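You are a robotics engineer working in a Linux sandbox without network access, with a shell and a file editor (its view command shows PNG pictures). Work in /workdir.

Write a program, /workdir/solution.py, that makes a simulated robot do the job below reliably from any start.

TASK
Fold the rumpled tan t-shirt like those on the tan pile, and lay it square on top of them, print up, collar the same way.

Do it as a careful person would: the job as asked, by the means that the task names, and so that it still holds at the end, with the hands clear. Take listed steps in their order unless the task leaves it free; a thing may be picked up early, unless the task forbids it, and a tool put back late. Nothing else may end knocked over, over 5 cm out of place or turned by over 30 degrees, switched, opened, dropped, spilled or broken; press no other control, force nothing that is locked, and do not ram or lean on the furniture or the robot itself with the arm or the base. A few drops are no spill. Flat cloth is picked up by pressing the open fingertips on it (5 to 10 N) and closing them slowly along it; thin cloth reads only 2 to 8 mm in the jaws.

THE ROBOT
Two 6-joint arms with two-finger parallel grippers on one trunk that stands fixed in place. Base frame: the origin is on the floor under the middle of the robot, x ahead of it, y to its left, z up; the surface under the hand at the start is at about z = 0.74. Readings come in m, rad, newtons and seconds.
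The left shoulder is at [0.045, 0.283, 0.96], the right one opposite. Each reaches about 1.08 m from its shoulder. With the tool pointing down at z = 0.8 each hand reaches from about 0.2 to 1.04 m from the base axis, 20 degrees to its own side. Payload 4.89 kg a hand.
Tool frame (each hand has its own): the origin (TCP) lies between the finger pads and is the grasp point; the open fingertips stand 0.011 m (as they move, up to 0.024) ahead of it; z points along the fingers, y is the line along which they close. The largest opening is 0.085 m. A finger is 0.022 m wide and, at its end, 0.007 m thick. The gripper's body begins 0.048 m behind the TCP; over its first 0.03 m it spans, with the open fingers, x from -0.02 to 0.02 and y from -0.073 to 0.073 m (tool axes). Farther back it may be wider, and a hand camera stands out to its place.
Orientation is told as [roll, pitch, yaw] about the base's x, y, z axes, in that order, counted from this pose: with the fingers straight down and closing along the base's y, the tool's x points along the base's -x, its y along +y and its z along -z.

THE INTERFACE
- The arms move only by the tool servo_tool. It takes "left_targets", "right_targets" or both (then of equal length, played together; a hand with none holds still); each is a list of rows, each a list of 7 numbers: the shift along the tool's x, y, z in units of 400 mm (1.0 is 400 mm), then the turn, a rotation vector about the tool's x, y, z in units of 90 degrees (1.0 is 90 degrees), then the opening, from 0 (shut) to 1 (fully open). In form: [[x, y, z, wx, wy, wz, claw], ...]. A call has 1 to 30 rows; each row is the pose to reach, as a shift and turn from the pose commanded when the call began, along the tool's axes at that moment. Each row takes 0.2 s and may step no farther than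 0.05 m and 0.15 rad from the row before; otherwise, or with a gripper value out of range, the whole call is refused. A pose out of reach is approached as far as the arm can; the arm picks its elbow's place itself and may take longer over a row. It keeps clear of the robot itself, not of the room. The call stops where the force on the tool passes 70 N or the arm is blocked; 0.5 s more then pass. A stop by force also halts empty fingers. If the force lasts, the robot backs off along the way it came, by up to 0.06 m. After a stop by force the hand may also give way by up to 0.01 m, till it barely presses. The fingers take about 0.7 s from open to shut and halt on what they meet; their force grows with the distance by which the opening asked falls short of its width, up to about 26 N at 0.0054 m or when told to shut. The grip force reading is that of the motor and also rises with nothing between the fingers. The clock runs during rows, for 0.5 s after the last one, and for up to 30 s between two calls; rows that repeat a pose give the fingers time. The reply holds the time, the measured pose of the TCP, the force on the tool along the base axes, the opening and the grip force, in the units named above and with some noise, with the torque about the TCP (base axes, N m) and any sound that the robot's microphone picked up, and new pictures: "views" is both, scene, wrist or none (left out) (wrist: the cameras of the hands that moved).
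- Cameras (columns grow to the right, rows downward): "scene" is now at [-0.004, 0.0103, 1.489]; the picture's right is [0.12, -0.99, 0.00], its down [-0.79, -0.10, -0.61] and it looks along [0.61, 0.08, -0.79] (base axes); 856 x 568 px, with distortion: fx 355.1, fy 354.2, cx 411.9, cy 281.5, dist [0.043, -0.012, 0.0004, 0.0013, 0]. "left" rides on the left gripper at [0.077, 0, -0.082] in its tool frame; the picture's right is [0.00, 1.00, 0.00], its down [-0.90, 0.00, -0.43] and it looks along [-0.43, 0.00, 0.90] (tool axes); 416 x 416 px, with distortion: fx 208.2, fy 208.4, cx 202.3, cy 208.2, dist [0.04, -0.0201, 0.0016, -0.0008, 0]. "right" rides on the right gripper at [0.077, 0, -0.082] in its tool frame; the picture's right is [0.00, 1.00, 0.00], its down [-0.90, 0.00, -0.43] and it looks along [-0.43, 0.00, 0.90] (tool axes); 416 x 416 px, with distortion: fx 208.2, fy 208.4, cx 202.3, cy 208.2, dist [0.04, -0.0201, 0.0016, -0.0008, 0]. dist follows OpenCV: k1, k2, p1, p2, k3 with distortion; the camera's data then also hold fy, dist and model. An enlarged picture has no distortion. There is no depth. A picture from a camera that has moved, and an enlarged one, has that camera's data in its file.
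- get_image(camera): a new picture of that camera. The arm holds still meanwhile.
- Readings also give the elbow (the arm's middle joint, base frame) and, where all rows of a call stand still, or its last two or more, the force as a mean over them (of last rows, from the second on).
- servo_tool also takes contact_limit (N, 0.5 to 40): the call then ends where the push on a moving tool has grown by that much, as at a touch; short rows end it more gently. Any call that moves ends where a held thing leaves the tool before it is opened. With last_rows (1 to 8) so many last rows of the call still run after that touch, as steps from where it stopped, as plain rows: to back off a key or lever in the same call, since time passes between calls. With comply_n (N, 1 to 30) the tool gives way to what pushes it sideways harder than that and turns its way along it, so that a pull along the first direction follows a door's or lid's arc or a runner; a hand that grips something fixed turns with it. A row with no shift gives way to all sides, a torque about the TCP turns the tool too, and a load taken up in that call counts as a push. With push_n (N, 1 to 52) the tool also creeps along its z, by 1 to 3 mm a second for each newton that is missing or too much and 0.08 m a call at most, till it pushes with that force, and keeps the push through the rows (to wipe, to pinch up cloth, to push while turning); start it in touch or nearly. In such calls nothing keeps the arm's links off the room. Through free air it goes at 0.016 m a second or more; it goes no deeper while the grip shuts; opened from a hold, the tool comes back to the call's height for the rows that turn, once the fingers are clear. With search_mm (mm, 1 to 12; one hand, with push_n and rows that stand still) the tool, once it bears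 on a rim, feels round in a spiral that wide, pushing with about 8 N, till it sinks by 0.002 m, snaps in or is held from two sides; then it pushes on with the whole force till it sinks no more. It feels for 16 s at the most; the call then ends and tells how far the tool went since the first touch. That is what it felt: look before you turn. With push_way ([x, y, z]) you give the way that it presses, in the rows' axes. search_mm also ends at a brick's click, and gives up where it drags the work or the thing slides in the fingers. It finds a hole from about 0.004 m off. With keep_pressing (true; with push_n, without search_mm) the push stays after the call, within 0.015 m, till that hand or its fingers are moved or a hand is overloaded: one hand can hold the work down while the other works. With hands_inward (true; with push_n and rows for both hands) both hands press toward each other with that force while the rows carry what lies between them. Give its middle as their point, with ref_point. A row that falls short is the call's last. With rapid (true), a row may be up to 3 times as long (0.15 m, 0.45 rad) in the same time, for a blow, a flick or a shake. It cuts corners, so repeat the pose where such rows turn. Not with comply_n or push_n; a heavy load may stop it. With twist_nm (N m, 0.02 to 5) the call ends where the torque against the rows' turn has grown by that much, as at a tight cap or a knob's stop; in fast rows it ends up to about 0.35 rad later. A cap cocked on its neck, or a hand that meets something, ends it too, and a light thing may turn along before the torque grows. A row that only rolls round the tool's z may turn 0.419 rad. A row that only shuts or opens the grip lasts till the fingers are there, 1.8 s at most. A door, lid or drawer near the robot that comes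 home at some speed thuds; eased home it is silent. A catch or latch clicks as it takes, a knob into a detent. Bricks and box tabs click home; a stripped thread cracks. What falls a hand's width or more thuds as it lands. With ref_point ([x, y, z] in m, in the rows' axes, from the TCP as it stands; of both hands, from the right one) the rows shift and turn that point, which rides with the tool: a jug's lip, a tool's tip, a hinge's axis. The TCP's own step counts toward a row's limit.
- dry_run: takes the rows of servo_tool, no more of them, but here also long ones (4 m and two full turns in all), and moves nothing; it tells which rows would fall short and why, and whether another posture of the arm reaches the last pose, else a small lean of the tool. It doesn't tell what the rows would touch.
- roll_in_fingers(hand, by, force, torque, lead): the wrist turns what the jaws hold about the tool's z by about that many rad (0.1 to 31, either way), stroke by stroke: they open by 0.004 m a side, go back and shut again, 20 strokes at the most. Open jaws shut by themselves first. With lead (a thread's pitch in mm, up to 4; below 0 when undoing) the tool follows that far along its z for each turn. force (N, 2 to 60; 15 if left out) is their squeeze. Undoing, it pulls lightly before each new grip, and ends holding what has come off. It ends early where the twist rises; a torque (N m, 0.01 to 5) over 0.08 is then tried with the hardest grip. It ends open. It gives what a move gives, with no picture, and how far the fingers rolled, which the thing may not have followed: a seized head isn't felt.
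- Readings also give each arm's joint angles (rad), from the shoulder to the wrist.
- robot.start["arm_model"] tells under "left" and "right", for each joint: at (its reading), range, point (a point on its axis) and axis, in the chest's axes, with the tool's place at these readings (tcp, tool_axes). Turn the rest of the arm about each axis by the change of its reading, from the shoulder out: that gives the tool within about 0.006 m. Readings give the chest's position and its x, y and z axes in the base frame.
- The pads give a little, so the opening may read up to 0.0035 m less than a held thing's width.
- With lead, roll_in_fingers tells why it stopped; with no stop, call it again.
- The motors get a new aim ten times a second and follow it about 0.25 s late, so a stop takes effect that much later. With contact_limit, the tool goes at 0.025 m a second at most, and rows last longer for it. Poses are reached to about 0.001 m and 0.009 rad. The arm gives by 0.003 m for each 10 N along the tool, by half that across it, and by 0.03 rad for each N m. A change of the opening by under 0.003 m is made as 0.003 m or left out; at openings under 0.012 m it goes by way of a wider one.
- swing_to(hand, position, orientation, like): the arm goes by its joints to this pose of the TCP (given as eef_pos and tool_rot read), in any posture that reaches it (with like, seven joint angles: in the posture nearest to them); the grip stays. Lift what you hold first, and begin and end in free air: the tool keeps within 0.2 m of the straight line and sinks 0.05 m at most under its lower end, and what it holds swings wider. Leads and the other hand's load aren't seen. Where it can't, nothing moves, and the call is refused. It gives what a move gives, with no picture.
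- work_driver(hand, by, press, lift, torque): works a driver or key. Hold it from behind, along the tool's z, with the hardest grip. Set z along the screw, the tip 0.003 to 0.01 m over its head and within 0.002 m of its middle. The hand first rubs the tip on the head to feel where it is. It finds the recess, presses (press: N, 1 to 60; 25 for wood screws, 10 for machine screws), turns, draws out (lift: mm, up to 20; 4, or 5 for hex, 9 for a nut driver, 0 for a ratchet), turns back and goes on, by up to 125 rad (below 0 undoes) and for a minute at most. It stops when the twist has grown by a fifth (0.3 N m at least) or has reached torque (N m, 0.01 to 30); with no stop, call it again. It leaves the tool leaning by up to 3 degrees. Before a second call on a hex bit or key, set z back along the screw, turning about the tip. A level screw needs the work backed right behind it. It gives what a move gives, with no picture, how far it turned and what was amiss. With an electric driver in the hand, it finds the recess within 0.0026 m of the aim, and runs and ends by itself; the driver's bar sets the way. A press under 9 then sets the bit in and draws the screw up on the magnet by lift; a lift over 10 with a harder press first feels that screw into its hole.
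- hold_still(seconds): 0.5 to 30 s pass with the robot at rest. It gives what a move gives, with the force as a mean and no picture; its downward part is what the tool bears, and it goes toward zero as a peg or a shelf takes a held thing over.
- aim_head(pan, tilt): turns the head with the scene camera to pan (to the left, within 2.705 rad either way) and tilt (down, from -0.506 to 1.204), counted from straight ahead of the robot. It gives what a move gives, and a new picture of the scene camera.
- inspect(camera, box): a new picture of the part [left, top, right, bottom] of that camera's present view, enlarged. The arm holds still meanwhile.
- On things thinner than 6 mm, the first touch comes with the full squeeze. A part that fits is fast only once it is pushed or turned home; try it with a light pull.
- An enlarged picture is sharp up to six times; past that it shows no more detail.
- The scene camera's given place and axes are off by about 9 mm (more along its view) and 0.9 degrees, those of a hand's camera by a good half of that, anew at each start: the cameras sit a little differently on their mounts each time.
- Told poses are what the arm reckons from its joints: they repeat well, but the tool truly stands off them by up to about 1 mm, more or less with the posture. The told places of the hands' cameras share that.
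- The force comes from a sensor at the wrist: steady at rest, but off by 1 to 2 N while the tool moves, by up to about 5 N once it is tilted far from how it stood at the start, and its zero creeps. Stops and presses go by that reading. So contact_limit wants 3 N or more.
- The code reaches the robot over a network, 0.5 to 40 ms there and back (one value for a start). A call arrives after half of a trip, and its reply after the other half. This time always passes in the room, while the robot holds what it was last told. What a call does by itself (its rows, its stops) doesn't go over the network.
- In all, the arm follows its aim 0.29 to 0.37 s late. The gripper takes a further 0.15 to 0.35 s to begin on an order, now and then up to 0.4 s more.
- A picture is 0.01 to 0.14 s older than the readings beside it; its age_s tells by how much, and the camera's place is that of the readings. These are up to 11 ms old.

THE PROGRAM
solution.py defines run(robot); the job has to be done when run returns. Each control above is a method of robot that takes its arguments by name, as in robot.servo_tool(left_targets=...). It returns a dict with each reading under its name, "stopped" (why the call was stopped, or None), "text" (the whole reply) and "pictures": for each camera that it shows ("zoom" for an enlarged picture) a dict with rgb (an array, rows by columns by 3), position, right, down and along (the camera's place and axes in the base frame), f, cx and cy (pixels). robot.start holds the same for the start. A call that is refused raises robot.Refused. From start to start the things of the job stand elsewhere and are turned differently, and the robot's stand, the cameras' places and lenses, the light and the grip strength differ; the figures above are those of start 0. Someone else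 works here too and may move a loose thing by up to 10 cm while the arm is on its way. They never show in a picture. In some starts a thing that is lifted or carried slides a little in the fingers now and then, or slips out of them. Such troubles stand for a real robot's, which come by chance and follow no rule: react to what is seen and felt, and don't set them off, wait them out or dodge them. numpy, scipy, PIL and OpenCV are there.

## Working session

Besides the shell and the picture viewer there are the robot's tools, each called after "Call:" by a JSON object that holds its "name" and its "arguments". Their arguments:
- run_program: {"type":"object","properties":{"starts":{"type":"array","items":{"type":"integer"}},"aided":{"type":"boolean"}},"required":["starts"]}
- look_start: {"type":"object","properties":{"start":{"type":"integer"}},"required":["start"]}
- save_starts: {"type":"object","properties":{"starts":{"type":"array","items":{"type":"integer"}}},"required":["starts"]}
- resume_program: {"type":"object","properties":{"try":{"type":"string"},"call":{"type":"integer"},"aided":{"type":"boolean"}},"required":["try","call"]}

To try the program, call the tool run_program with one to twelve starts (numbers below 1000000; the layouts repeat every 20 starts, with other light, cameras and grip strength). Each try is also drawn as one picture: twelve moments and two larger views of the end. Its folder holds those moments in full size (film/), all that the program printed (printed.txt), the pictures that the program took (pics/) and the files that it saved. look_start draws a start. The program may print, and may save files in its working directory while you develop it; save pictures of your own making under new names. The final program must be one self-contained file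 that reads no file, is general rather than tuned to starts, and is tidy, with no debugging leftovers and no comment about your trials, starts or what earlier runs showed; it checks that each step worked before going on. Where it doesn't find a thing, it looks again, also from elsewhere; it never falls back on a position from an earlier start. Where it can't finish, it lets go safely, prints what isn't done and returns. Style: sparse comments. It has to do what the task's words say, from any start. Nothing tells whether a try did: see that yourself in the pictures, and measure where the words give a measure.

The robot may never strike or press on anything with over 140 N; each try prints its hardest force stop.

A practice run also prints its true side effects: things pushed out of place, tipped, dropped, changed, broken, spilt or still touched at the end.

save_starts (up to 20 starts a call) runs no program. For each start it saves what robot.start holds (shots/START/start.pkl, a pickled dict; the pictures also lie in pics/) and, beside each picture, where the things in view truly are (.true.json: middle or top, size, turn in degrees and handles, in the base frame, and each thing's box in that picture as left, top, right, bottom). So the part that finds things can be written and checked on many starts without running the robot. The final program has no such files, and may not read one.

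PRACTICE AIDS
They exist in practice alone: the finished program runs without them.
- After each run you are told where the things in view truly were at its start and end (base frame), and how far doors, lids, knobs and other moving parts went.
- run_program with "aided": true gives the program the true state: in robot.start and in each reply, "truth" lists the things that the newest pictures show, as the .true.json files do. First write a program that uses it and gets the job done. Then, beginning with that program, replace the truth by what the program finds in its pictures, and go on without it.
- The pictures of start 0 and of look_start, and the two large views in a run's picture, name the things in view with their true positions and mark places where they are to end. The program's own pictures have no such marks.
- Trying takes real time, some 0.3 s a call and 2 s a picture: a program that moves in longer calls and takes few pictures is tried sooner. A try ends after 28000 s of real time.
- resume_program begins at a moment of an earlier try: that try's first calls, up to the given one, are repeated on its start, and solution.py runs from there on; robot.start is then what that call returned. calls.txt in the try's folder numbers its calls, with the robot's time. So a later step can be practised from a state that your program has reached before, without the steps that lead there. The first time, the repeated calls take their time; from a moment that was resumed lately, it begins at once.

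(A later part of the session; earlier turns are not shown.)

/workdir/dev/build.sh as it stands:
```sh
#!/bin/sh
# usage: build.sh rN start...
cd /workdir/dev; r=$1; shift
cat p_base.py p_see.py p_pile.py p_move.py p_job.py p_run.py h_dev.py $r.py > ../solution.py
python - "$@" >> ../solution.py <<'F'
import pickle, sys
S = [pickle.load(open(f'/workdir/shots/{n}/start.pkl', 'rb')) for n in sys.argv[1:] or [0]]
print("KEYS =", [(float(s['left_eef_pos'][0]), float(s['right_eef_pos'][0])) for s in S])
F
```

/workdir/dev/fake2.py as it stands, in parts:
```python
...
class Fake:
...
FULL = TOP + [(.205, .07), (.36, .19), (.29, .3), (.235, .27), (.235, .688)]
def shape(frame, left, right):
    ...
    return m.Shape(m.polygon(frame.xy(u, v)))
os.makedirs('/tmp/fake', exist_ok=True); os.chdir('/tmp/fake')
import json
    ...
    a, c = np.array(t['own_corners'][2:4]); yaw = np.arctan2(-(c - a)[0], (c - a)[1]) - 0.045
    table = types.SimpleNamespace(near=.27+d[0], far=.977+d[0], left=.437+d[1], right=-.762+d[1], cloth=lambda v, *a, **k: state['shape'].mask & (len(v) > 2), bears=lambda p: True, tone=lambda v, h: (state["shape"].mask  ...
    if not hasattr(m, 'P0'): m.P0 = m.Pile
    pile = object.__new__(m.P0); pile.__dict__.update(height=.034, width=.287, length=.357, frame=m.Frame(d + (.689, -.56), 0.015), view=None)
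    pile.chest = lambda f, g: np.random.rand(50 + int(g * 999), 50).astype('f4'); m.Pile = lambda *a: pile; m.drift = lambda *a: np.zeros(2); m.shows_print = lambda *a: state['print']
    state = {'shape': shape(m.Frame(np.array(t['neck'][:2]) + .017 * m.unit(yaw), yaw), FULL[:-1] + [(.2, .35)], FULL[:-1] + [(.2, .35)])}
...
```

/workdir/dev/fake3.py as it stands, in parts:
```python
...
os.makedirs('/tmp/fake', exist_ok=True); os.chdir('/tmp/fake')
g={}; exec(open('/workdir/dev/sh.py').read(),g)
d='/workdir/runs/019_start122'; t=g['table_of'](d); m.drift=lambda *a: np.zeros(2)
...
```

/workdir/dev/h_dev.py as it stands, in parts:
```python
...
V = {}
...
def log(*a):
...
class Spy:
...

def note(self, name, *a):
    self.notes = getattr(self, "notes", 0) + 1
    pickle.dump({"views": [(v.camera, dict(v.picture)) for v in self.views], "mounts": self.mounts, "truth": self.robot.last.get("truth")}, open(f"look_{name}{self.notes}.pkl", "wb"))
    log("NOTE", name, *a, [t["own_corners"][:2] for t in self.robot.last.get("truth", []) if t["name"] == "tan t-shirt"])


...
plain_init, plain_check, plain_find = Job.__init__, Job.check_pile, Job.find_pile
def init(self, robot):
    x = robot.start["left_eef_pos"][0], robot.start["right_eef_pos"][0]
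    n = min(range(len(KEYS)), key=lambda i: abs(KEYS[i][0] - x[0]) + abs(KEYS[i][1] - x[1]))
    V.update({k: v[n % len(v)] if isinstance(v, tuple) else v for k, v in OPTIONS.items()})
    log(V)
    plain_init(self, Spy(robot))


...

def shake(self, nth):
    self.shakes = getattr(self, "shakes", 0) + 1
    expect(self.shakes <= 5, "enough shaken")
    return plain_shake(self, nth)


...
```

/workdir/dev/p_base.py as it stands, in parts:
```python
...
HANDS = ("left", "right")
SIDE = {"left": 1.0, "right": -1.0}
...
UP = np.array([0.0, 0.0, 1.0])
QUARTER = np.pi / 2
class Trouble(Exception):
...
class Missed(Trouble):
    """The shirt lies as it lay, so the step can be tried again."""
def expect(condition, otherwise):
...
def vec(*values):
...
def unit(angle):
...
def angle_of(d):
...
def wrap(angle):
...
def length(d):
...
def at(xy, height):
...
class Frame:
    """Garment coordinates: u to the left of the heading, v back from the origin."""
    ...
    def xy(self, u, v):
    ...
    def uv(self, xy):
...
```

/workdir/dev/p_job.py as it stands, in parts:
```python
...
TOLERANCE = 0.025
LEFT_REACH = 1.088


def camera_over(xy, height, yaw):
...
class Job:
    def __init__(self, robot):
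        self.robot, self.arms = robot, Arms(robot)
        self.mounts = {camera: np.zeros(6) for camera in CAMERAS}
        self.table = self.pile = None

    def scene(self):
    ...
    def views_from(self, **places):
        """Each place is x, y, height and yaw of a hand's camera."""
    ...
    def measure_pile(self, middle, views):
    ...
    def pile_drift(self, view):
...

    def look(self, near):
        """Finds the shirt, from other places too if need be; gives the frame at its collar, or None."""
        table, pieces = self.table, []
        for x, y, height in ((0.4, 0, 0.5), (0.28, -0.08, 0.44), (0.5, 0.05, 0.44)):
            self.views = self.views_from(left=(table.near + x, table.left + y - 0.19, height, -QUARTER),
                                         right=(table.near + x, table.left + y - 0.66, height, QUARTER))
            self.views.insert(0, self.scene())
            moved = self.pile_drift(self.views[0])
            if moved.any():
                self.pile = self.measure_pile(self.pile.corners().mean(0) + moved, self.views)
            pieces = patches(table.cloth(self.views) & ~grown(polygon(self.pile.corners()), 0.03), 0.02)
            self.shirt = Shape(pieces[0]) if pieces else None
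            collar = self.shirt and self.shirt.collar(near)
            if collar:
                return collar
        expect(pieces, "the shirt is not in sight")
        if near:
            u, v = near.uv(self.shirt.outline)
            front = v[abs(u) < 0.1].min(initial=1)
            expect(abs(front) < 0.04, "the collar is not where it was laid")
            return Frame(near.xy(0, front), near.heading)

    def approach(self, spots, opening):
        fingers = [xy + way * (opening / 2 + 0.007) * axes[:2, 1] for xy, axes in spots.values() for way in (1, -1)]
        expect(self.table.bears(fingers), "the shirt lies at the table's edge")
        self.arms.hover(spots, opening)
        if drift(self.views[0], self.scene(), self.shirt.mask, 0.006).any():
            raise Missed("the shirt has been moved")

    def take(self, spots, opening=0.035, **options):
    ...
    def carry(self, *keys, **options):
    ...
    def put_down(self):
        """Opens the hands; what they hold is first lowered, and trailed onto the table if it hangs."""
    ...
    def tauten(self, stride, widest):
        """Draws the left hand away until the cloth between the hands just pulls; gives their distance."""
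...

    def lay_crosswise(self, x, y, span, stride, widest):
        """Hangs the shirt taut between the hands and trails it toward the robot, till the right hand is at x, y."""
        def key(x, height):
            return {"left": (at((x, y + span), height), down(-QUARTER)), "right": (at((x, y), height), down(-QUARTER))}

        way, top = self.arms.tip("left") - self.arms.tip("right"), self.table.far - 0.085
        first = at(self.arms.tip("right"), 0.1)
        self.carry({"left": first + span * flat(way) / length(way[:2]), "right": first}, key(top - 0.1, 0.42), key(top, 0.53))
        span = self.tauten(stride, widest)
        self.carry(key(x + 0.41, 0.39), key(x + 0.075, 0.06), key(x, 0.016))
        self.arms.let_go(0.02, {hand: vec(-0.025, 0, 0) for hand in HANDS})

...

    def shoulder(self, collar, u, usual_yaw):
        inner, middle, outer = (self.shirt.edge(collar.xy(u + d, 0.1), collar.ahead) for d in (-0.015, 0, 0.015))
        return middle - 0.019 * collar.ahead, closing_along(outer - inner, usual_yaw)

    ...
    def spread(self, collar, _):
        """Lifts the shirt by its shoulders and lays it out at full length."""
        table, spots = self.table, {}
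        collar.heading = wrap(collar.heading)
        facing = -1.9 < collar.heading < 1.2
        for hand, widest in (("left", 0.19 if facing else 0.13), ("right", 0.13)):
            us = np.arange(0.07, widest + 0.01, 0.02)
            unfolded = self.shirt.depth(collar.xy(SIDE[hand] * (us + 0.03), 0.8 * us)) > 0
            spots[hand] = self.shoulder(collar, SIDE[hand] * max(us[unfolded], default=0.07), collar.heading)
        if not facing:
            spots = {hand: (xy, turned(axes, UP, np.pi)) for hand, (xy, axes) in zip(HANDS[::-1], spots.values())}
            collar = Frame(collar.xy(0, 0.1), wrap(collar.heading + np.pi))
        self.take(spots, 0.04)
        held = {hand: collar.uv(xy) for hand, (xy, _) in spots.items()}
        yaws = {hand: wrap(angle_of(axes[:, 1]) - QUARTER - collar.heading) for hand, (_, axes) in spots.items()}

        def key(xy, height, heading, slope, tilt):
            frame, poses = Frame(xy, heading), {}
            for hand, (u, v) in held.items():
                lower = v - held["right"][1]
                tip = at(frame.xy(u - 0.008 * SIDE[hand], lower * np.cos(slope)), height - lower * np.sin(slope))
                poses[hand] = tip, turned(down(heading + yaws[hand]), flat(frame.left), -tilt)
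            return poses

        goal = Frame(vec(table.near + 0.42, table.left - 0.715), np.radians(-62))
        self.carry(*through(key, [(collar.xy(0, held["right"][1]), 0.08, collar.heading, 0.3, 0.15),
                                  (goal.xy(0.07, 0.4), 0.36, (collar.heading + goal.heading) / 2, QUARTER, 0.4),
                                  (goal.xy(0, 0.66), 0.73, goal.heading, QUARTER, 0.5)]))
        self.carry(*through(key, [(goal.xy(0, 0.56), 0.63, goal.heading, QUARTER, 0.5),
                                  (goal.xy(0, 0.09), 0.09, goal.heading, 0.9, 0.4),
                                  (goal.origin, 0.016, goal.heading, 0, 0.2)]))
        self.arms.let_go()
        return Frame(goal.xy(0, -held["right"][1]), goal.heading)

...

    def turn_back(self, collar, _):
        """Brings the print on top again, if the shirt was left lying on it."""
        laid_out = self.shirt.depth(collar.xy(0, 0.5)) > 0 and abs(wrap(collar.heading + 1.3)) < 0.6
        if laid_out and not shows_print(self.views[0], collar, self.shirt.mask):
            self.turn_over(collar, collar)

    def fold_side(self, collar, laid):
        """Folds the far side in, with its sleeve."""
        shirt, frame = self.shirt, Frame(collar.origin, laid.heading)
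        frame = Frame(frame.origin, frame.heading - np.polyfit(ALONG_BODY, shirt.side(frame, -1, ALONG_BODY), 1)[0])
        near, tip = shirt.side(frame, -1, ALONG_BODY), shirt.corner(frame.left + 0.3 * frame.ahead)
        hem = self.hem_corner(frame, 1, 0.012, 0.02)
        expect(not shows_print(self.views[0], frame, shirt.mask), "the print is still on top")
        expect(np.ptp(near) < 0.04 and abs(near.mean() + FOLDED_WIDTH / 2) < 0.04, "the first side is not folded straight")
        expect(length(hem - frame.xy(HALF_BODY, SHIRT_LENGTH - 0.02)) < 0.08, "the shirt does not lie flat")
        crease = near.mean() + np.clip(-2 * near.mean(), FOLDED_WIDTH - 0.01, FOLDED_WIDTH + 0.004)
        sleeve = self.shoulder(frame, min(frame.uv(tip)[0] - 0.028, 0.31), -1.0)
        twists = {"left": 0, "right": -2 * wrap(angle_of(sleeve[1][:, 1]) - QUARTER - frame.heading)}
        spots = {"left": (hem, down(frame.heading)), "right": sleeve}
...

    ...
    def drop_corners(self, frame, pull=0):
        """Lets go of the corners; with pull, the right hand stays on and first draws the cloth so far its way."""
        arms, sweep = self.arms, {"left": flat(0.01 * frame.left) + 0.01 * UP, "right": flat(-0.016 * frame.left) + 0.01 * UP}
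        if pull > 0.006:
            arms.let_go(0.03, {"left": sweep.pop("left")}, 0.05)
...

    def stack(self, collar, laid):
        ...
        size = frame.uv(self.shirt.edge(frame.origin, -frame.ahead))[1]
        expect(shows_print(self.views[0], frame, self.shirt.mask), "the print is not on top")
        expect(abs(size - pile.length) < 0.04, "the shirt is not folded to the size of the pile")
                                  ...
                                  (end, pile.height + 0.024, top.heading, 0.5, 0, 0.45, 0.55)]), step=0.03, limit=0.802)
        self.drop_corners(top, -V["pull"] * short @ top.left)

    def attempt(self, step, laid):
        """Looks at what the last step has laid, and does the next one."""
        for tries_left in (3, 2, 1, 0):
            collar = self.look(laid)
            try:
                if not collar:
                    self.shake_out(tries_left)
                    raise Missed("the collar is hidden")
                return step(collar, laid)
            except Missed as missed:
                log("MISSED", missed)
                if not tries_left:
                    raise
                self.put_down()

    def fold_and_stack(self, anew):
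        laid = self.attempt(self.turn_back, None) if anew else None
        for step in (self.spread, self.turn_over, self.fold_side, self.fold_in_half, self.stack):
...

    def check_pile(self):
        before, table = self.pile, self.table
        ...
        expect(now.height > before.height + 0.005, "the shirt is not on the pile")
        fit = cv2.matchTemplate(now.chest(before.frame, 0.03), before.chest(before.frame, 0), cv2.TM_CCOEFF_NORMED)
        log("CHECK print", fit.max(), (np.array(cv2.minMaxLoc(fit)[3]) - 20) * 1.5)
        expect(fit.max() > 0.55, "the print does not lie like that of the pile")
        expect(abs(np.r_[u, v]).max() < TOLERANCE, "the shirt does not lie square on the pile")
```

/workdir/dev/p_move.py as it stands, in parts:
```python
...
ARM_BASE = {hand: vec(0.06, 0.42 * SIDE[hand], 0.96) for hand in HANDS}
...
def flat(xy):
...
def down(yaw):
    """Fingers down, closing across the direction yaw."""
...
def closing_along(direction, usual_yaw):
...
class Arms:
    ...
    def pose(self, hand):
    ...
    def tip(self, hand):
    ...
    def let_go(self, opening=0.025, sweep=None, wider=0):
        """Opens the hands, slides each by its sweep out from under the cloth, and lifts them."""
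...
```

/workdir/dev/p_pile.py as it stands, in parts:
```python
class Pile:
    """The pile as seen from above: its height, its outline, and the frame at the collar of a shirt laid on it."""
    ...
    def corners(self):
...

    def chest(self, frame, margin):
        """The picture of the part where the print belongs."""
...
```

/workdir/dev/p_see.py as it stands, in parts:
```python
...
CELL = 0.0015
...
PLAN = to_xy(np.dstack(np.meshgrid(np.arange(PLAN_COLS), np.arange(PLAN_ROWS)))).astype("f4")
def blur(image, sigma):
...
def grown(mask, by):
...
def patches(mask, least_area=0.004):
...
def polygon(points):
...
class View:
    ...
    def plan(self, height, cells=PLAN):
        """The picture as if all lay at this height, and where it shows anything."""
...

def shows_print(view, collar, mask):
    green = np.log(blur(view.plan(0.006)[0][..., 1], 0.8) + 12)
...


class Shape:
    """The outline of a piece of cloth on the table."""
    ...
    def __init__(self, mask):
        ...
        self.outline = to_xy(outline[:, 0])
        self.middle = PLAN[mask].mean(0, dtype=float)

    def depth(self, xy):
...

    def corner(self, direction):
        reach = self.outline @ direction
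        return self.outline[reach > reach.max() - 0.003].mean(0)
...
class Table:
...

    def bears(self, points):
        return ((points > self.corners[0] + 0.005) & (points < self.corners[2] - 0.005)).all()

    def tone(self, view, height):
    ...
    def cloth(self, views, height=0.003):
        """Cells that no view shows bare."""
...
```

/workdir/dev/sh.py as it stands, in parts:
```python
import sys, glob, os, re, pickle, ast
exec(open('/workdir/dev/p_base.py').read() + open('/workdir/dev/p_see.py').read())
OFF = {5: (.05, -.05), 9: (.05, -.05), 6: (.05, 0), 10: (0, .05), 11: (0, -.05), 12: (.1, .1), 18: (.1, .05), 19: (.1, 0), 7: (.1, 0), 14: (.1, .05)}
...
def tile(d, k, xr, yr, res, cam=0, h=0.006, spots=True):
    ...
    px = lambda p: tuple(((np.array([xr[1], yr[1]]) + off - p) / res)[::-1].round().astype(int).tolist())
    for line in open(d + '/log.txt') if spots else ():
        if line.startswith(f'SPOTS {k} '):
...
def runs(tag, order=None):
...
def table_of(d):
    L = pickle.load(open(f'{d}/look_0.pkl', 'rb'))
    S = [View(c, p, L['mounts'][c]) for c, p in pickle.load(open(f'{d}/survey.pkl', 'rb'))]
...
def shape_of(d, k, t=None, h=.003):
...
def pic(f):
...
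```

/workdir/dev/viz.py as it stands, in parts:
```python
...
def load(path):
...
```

```bash
cd /workdir && for f in job move pile see run; do cp dev/p_$f.py dev/old15_$f.py; done && python - <<'E'
def sub(f,a,b):
    s=open(f).read(); assert s.count(a)==1,(f,a,s.count(a)); open(f,'w').write(s.replace(a,b))
def cut(f,a,b,new=''):
    s=open(f).read(); i=s.index(a); j=s.index(b,i) if b else len(s); open(f,'w').write(s[:i]+new+s[j:])
M,J,P,S,B='dev/p_move.py','dev/p_job.py','dev/p_pile.py','dev/p_see.py','dev/p_base.py'
cut(S,'def shows_print','class Shape','''def chest(view, collar, margin, height):
    """The fine detail of the part where the print belongs."""
    u, v = np.meshgrid(np.arange(-0.09 - margin, 0.09 + margin, CELL), np.arange(0.13 - margin, 0.33 + margin, CELL))
    grey = np.log(blur(view.plan(height, collar.xy(u, v))[0][..., 1], 2.5) + 12)
    return np.clip(grey - blur(grey, 9), -0.15, 0.15)


''')
cut(P,'    def chest(self',None,'''    def find_print(self, views, guesses, margin=0.04, height=0.006):
        """The collar's frame, as told by a print like the pile's near one of the guessed frames, or None."""
        model, best, collar = chest(self.above, self.frame, 0, self.height), 0.5, None
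        for view in views:
            for guess in guesses:
                fit = cv2.matchTemplate(chest(view, guess, margin, height), model, cv2.TM_CCOEFF_NORMED)
                _, likeness, _, place = cv2.minMaxLoc(fit)
                if likeness > best:
                    best, collar = likeness, Frame(guess.xy(*(CELL * vec(*place) - margin)), guess.heading)
        log("PRINT", round(best, 2), collar and (collar.origin, collar.heading))
        return collar
''')
sub(S,'''    def corner(self, direction):
        reach''','''    def ends(self):
        """The direction from one end to the other, to the left."""
        axis = np.linalg.eigh(np.cov(PLAN[self.mask].T))[1][:, 1]
        return angle_of(axis) % np.pi

    def corner(self, direction):
        reach''')
sub(S,'''        self.middle = PLAN[mask].mean(0, dtype=float)
''','''        self.middle, self.area = PLAN[mask].mean(0, dtype=float), mask.sum() * CELL**2
''')
sub(S,'''    def bears(self, points):
        return ((points > self.corners[0] + 0.005) & (points < self.corners[2] - 0.005)).all()
''','''    def bears(self, points, margin=0.005):
        return ((points > self.corners[0] + margin) & (points < self.corners[2] - margin)).all(-1)
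''')
sub(J,'expect(self.table.bears(fingers), ','expect(self.table.bears(fingers).all(), ')
cut(J,'    def look(self, near):','    def approach(self','''    def sightings(self):
        """Looks for the shirt from one place after another, and gives its shape whenever it is seen."""
        table, self.shirt = self.table, None
        for x, y, height in ((0.4, 0, 0.5), (0.28, -0.08, 0.44), (0.5, 0.05, 0.44)):
            views = self.views_from(left=(table.near + x, table.left + y - 0.19, height, -QUARTER),
                                    right=(table.near + x, table.left + y - 0.66, height, QUARTER))
            self.views = [self.scene(), *views]
            moved = self.pile_drift(self.views[0])
            if moved.any():
                self.pile = self.measure_pile(self.pile.corners().mean(0) + moved, self.views)
            pieces = patches(table.cloth(self.views) & ~grown(polygon(self.pile.corners()), 0.03), 0.02)
            if pieces:
                self.shirt = Shape(pieces[0])
                yield self.shirt
        expect(self.shirt, "the shirt is not in sight")

    def look(self, near):
        """The frame at the collar, which should be near the one given, if any."""
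        for shirt in self.sightings():
            collar = shirt.collar(near)
            if collar:
                return collar
        expect(near, "the collar is hidden")
        u, v = near.uv(self.shirt.outline)
        front = v[abs(u) < 0.1].min(initial=1)
        expect(abs(front) < 0.04, "the collar is not where it was laid")
        return Frame(near.xy(0, front), near.heading)

''')
cut(J,'    def lay_crosswise(self','    def shoulder(self','''    def lay_crosswise(self, x, y, span, stride, widest, centred=False):
        """Hangs the shirt taut between the hands and trails it toward the robot, till the right hand is at x, y."""
        def key(x, height):
            right = y - centred * span / 2
            return {"left": (at((x, right + span), height), down(-QUARTER)), "right": (at((x, right), height), down(-QUARTER))}

        way, top = self.arms.tip("left") - self.arms.tip("right"), self.table.far - 0.085
        first = at(self.arms.tip("right"), 0.1)
        self.carry({"left": first + span * flat(way) / length(way[:2]), "right": first}, key(top - 0.1, 0.42), key(top, 0.53))
        span = self.tauten(stride, widest)
        self.carry(key(x + 0.41, 0.39), key(x + 0.075, 0.06), key(x, 0.016))
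        self.arms.let_go(0.02, {hand: vec(-0.025, 0, 0) for hand in HANDS})

    def shake_out(self, directions):
        """Stretches the shirt between its corners in these two directions and lays it down again."""
        shirt, table, spots = self.shirt, self.table, {}
        for hand, direction in zip(HANDS, directions):
            ring = shirt.outline[table.bears(shirt.outline, 0.012) & (length(shirt.outline - ARM_BASE[hand][:2]) < 0.99)]
            expect(len(ring), "the shirt is out of reach")
            corner = ring[np.argmax(ring @ unit(direction))]
            inward = unit(angle_of(PLAN[shirt.mask & (length(PLAN - corner) < 0.06)].mean(0) - corner))
            spots[hand] = corner + 0.028 * inward, closing_along(inward, -0.8)
        span = length(spots["left"][0] - spots["right"][0])
        if span < 0.2:
            raise Missed("the corners lie too close together")
        self.take(spots)
        self.lay_crosswise(max(0.38, table.near + 0.09), table.left - 0.39, np.clip(span - 0.03, 0.22, 0.6), 0.02, 0.74, centred=True)

    def open_up(self):
        """Shakes the shirt out till it lies open and print up, with its collar not toward the robot; gives that frame."""
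        for swerve in (0, 0.3, -0.3, 0.15, -0.15, 0.45, -0.45, 0):
            shirt = next(self.sightings())
            guesses = [Frame(shirt.middle + 0.23 * unit(heading), heading) for heading in np.arange(-np.pi, np.pi, 0.15)]
            collar, tried = self.pile.find_print(self.views, guesses, 0.18), self.opened
            if collar and abs(collar.heading) < 1.9 and not (tried and length(collar.origin - tried.origin) < 0.01):
                self.opened = collar
                return collar
            if collar:
                directions = TURNING_ROUND
            elif shirt.area > 0.14:
                directions = TURNING_OVER
            else:
                directions = shirt.ends(), shirt.ends() - np.pi
            try:
                self.shake_out(np.add(directions, swerve))
            except Missed as missed:
                log("MISSED", missed)
                self.put_down()
        raise Trouble("the shirt does not open up")

''')
sub(J,'LEFT_REACH = 1.088\n','LEFT_REACH = 1.088\nTURNING_OVER, TURNING_ROUND = np.radians([(50, -50), (45, 135)])\n')
sub(J,'self.table = self.pile = None\n','self.table = self.pile = self.shirt = self.opened = None\n')
cut(J,'        collar.heading = wrap(collar.heading)\n','        self.take(spots, 0.04)','''        collar.heading = wrap(collar.heading)
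        expect(abs(collar.heading) < 1.9, "the collar lies toward the robot")
        for hand, widest in (("left", 0.19), ("right", 0.13)):
            us = np.arange(0.07, widest + 0.01, 0.02)
            unfolded = self.shirt.depth(collar.xy(SIDE[hand] * (us + 0.03), 0.8 * us)) > 0
            spots[hand] = self.shoulder(collar, SIDE[hand] * max(us[unfolded], default=0.07), collar.heading)
''')
sub(J,'''0.08, collar.heading, 0.3, 0.15),
                                  (goal.xy(0.07, 0.4), 0.36, (collar.heading + goal.heading) / 2, QUARTER, 0.4),''','''0.08, np.clip(collar.heading, -0.6, 0.8), 0.3, 0.15),
                                  (goal.xy(0.07, 0.4), 0.36, -0.42, QUARTER, 0.4),''')
cut(J,'    def turn_back(self','    def fold_side(self')
sub(J,'expect(not shows_print(self.views[0], frame, shirt.mask), ','expect(not self.pile.find_print(self.views, [frame]), ')
sub(J,'expect(shows_print(self.views[0], frame, self.shirt.mask), ','expect(pile.find_print(self.views, [frame]), ')
cut(J,'        fit = cv2.matchTemplate(now.chest','        expect(abs(np.r_[u, v])','''        expect(before.find_print([now.above], [before.frame], height=now.height), "the print does not lie like that of the pile")
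''')
cut(J,'    def attempt(self','    def check_pile','''    def attempt(self, step, laid):
        """Looks at what the last step has laid, and does the next one."""
        for tries_left in (3, 2, 1, 0):
            try:
                return step(self.look(laid), laid)
            except Missed as missed:
                log("MISSED", missed)
                if not tries_left:
                    raise
                self.put_down()

    def fold_and_stack(self, anew):
        laid = self.spread(self.open_up(), None) if anew else self.attempt(self.spread, None)
        for step in (self.turn_over, self.fold_side, self.fold_in_half, self.stack):
            laid = self.attempt(step, laid)

''')
sub(J,'''        arms, sweep = self.arms, {"left": flat(0.01 * frame.left) + 0.01 * UP, "right": flat(-0.016 * frame.left) + 0.01 * UP}
''','''        arms, outward = self.arms, {hand: flat(side * frame.left) for hand, side in SIDE.items()}
        sweep = {hand: (V["clear"][hand == "right"] + 0.03 * arms.pose(hand)[1][:, 2] @ out) * out + 0.01 * UP for hand, out in outward.items()}
''')
sub(J,'-V["pull"] * short @ top.left','-1.4 * short @ top.left')
H='dev/h_dev.py'
cut(H,'def look(self','def note(','''def dump(self):
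    self.looks = getattr(self, "looks", -1) + 1
    pickle.dump({"views": [(v.camera, dict(v.picture)) for v in self.views], "mounts": self.mounts}, open(f"look_{self.looks}.pkl", "wb"))
    log(f"LOOK {self.looks} after call {self.robot.n}")


def look(self, *a, how=plain_look, **k):
    try:
        return how(self, *a, **k)
    finally:
        dump(self)


plain_print = Pile.find_print


def find_print(self, views, guesses, *a, **k):
    if len(guesses) > 1:
        dump(V["job"])
    return plain_print(self, views, guesses, *a, **k)


Pile.find_print = find_print


''')
sub(H,'    plain_init(self, Spy(robot))','    V["job"] = self\n    plain_init(self, Spy(robot))')
sub(H,'self.shakes <= 5','self.shakes <= 7')
sub(H,'def shake(self, nth):\n','def shake(self, nth):\n    log("SHAKE", np.degrees(nth).round(), "area", round(self.shirt.area, 2))\n')
E
cat > /tmp/p.py <<'E'
exec(open('/workdir/dev/sh.py').read()); exec(open('/workdir/dev/p_pile.py').read().replace('0.5, None','0.0, None'))
S=[]; log=lambda *a: S.append(a[1])
res={2:[],4:[],'end':[]}
for d in runs('015')+runs('017')+runs('019')+runs('023'):
    T=open(d+'/log.txt').read(); c=re.search(r'CHECK (\S+)',T)
    if not c or 'TROUBLE' in T: continue
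    m=re.search(r'PILE (\S+) \S+ \S+ \[ ?(\S+) +(\S+) *\] (\S+)',T); L=pickle.load(open(d+'/look_0.pkl','rb'))
    p=object.__new__(Pile); p.above=View('right',pic(sorted(glob.glob(d+'/pics/*_right.png'))[5]),L['mounts']['right']); p.height=float(m[1]); p.frame=Frame((float(m[2]),float(m[3])),float(m[4]))
    t=table_of(d)
    for k,h in ((2,-QUARTER),(4,QUARTER)):
        f=shape_of(d,k,t).collar()
        if f: p.find_print(views(d,k),[Frame(f.origin,h)]); res[k].append(S[-1])
    p.find_print([views(d,'end')[1]],[p.frame],height=float(c[1])); res['end'].append((S[-1],int(d.split('start')[1])))
for k in res: print(k,sorted(res[k]))
E
python /tmp/p.py
```

```text
2 [0.1, 0.14, 0.14, 0.14, 0.15, 0.15, 0.15, 0.17, 0.17, 0.17, 0.17, 0.17, 0.17, 0.18, 0.18, 0.18, 0.19, 0.19, 0.19, 0.19, 0.2, 0.2, 0.2, 0.2, 0.2, 0.2, 0.2, 0.21, 0.21, 0.22, 0.22, 0.22, 0.22, 0.22, 0.23, 0.23, 0.24, 0.26]
4 [0.46, 0.58, 0.6, 0.64, 0.64, 0.65, 0.66, 0.67, 0.67, 0.68, 0.68, 0.69, 0.69, 0.69, 0.7, 0.7, 0.71, 0.71, 0.71, 0.71, 0.71, 0.72, 0.73, 0.73, 0.73, 0.74, 0.74, 0.74, 0.75, 0.75, 0.76, 0.77, 0.78, 0.78, 0.78, 0.79, 0.79, 0.79]
end [(0.15, 114), (0.34, 91), (0.37, 105), (0.41, 107), (0.42, 100), (0.51, 85), (0.53, 109), (0.55, 110), (0.59, 101), (0.59, 111), (0.59, 131), (0.6, 99), (0.62, 87), (0.66, 138), (0.68, 129), (0.7, 89), (0.7, 112), (0.7, 149), (0.71, 88), (0.72, 134), (0.74, 84), (0.74, 165), (0.75, 132), (0.75, 147), (0.77, 139), (0.78, 104), (0.78, 118), (0.78, 125), (0.79, 121), (0.79, 130), (0.79, 145), (0.79, 169), (0.8, 113), (0.8, 126), (0.81, 122), (0.81, 127), (0.82, 120), (0.82, 123)]
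```

```bash
cd /workdir && python - <<'E'
def sub(f,a,b):
    s=open(f).read(); assert s.count(a)==1,(f,a,s.count(a)); open(f,'w').write(s.replace(a,b))
J,P='dev/p_job.py','dev/p_pile.py'
sub(P,'margin=0.04, height=0.006):','least=0.35, margin=0.04, height=0.006):')
sub(P,'self.height), 0.5, None','self.height), least, None')
sub(J,'guesses, 0.18)','guesses, 0.5, 0.18)')
sub(J,'[before.frame], height=now.height)','[before.frame], 0.5, height=now.height)')
E
cat > dev/r16.py <<'E'


OPTIONS = dict(rounds=4, clear=((0.026, 0.028), (0.015, 0.028)),
               fail=(None,) * 4 + (["spread", 2, "right"], ["spread", 2, "left"], ["lay_crosswise", 2, "left"], ["lay_crosswise", 2, "right"],
                                   "fold_side", "fold_in_half", "stack", ["stack", 3, "right"]))
E
sed -i "s/m.shows_print = lambda \*a: state\['print'\]/pile.find_print = lambda *a, **k: state['print']/; s/pile.chest = lambda f, g: np.random.rand(50 + int(g \* 999), 50).astype('f4'); //; s/bears=lambda p: True/bears=lambda p, *a: np.ones(len(p), bool)/" dev/fake2.py
cat > dev/fake3.py <<'E'
src=open('/workdir/dev/fake2.py').read(); exec(src[:src.index('os.makedirs')])
os.makedirs('/tmp/fake', exist_ok=True); os.chdir('/tmp/fake')
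g={}; exec(open('/workdir/dev/sh.py').read(),g)
d='/workdir/runs/019_start122'; t=m.Table(m.View('scene',g['views'](d,0)[0].picture,np.zeros(6))); t0=g['table_of'](d); t.__dict__.update(t0.__dict__); m.drift=lambda *a: np.zeros(2)
def job():
    f=Fake(0); j=m.Job(f); j.table=t; j.box=0; j.views=[0]; j.looks=0; m.V['fail']=None; return j
for x,y,h in ((.65,-.35,-90),(.62,-.33,-73),(.75,-.25,-50),(.55,-.3,-105),(.53,.27,90),(.62,.3,105),(.8,.2,50),(.88,0,0),(.7,.05,-20)):
    j=job(); c=m.Frame((x,y),np.radians(h)); j.shirt=shape(c,FULL,FULL); print('spread',x,y,h)
    try: j.spread(c,None)
    except m.Trouble as e: print(e)
for r,k,dirs in (('133',3,m.TURNING_ROUND),('135',3,m.TURNING_ROUND),('133',5,m.TURNING_OVER),('135',8,m.TURNING_OVER),('128',6,m.TURNING_OVER),('128',1,None),('135',2,None),('135',5,None)):
    j=job(); j.shirt=m.Shape(g['shape_of']('/workdir/runs/023_start'+r,k).mask); print('shake',r,k)
    try: j.shake_out(dirs if dirs is not None else (j.shirt.ends(),j.shirt.ends()-np.pi))
    except m.Trouble as e: print(e)
E
dev/build.sh r16 0 && python dev/fake2.py 0 5 12 2>&1 | cut -c1-200 | grep -v REACH;  python dev/fake3.py 2>&1 | cut -c1-200
```

```text
MISSED the far corner is out of reach
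start 0 [0 0]
  53 stack/take_all_layers n=5 clear 0.029 (6, 6, 4) st 0.221..0.766 q6 2.12 sinq5 0.95 [0.44 0.22 0.85] 8 [0.59 0.21 0.85] 18
The shirt is not neatly folded on the pile: the shirt is not on the pile
  time 158 calls 63
start 5 [ 0.05 -0.05]
  53 stack/take_all_layers n=5 clear 0.022 (6, 6, 4) st 0.248..0.768 q6 2.10 sinq5 0.99 [0.44 0.17 0.85] 8 [0.59 0.17 0.85] 9
  54 attempt/stack n=30 clear 0.036 (6, 6, 0) st 0.346..0.800 q6 2.26 sinq5 0.67 [ 0.35 -0.51  1.12] 53 [ 0.34 -0.72  1.12] 0
  56 attempt/stack n=16 clear 0.115 (4, 0, 0) st 0.448..0.810 q6 2.52 sinq5 0.69 [ 0.62 -0.49  0.81] 61 [ 0.63 -0.71  0.82] 40
  57 grip/stay n=1 clear 0.169 (6, 6, 0) st 0.494..0.810 q6 2.52 sinq5 0.77 [ 0.62 -0.49  0.81] 61 [ 0.63 -0.71  0.82] 40
The shirt is not neatly folded on the pile: the shirt is not on the pile
  time 163 calls 66
start 12 [0.1 0.1]
  11 attempt/spread n=25 clear 0.026 (1, 6, 21) st 0.544..0.797 q6 2.73 sinq5 0.84 [0.63 0.5  1.46] 34 [0.36 0.33 1.48] 59
  12 attempt/spread n=24 clear 0.029 (1, 6, 2) st 0.527..0.796 q6 2.70 sinq5 0.85 [ 0.93 -0.06  0.78] 24 [ 0.68 -0.23  0.78] 11
  45 attempt/fold_in_half n=25 clear 0.037 (4, 5, 14) st 0.333..0.796 q6 1.90 sinq5 0.99 [0.68 0.45 0.78] 14 [0.46 0.45 0.78] 14
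  63 stack/take_all_layers n=5 clear 0.033 (6, 6, 4) st 0.289..0.767 q6 2.04 sinq5 0.92 [0.49 0.19 0.85] 8 [0.64 0.18 0.85] 24
The shirt is not neatly folded on the pile: the shirt is not on the pile
  time 183 calls 72
spread 0.65 -0.35 -90
spread 0.62 -0.33 -73
spread 0.75 -0.25 -50
spread 0.55 -0.3 -105
spread 0.53 0.27 90
spread 0.62 0.3 105
spread 0.8 0.2 50
spread 0.88 0 0
spread 0.7 0.05 -20
shake 133 3
  1 approach/hover n=15 clear -0.083 (1, 5, 14) st 0.498..0.777 q6 0.57 sinq5 1.00 [0.86 0.07 0.83] 0 [0.39 0.23 0.83] 0
  2 pinch/press n=5 clear -0.074 (1, 5, 0) st 0.620..0.775 q6 0.57 sinq5 1.00 [0.86 0.07 0.77] 0 [0.39 0.23 0.77] 0
  3 press/stay n=3 clear -0.042 (0, 5, 0) st 0.620..0.770 q6 0.57 sinq5 1.00 [0.86 0.07 0.77] 0 [0.39 0.23 0.77] 0
  4 grip/stay n=1 clear -0.042 (0, 5, 0) st 0.620..0.770 q6 0.57 sinq5 1.00 [0.86 0.07 0.77] 0 [0.39 0.23 0.77] 0
  5 shake_out/lay_crosswise n=24 clear -0.063 (1, 5, 1) st 0.623..0.796 q6 1.70 sinq5 1.00 [0.88 0.28 1.29] 28 [ 0.88 -0.19  1.29] 30
shake 135 3
  1 approach/hover n=16 clear -0.038 (0, 5, 15) st 0.495..0.733 q6 2.97 sinq5 1.00 [0.83 0.1  0.83] 0 [0.38 0.21 0.83] 0
  2 pinch/press n=5 clear -0.033 (0, 5, 0) st 0.598..0.731 q6 2.97 sinq5 1.00 [0.83 0.1  0.77] 0 [0.38 0.21 0.77] 0
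  3 press/stay n=3 clear -0.008 (0, 5, 0) st 0.598..0.725 q6 2.97 sinq5 1.00 [0.83 0.1  0.77] 0 [0.38 0.21 0.77] 0
  4 grip/stay n=1 clear -0.008 (0, 5, 0) st 0.598..0.725 q6 2.97 sinq5 1.00 [0.83 0.1  0.77] 0 [0.38 0.21 0.77] 0
  5 shake_out/lay_crosswise n=22 clear -0.017 (0, 5, 1) st 0.602..0.796 q6 2.97 sinq5 1.00 [0.88 0.26 1.29] 28 [ 0.88 -0.18  1.29] 31
shake 133 5
shake 135 8
shake 128 6
shake 128 1
shake 135 2
shake 135 5
```

```bash
cd /workdir; ls; ls dev; cat dev/build.sh; wc -l dev/p_*.py; cat dev/r16.py
```

```text
dev
pics
runs
shots
solution.py
start0
build.sh
cal.py
e1.py
e2.py
e3.py
e4.py
fake.py
fake2.py
fake3.py
h_dev.py
kin.py
last_r14.py
lib.py
old14_job.py
old14_move.py
old14_pile.py
old14_run.py
old14_see.py
old15_job.py
old15_move.py
old15_pile.py
old15_run.py
old15_see.py
old_job10.py
old_job12.py
old_job13.py
old_job6.py
old_job7.py
old_job8.py
old_move12.py
old_see8.py
p_base.py
p_job.py
p_move.py
p_pile.py
p_run.py
p_see.py
r10.py
r11.py
r12.py
r13.py
r14.py
r15.py
r16.py
r6.py
r7.py
r8.py
r9.py
sh.py
sheet.py
t_cal.py
t_see.py
viz.py
#!/bin/sh
# usage: build.sh rN start...
cd /workdir/dev; r=$1; shift
cat p_base.py p_see.py p_pile.py p_move.py p_job.py p_run.py h_dev.py $r.py > ../solution.py
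python - "$@" >> ../solution.py <<'F'
import pickle, sys
S = [pickle.load(open(f'/workdir/shots/{n}/start.pkl', 'rb')) for n in sys.argv[1:] or [0]]
print("KEYS =", [(float(s['left_eef_pos'][0]), float(s['right_eef_pos'][0])) for s in S])
F
   68 dev/p_base.py
  423 dev/p_job.py
  227 dev/p_move.py
   42 dev/p_pile.py
   21 dev/p_run.py
  275 dev/p_see.py
 1056 total


OPTIONS = dict(rounds=4, clear=((0.026, 0.028), (0.015, 0.028)),
               fail=(None,) * 4 + (["spread", 2, "right"], ["spread", 2, "left"], ["lay_crosswise", 2, "left"], ["lay_crosswise", 2, "right"],
                                   "fold_side", "fold_in_half", "stack", ["stack", 3, "right"]))
```

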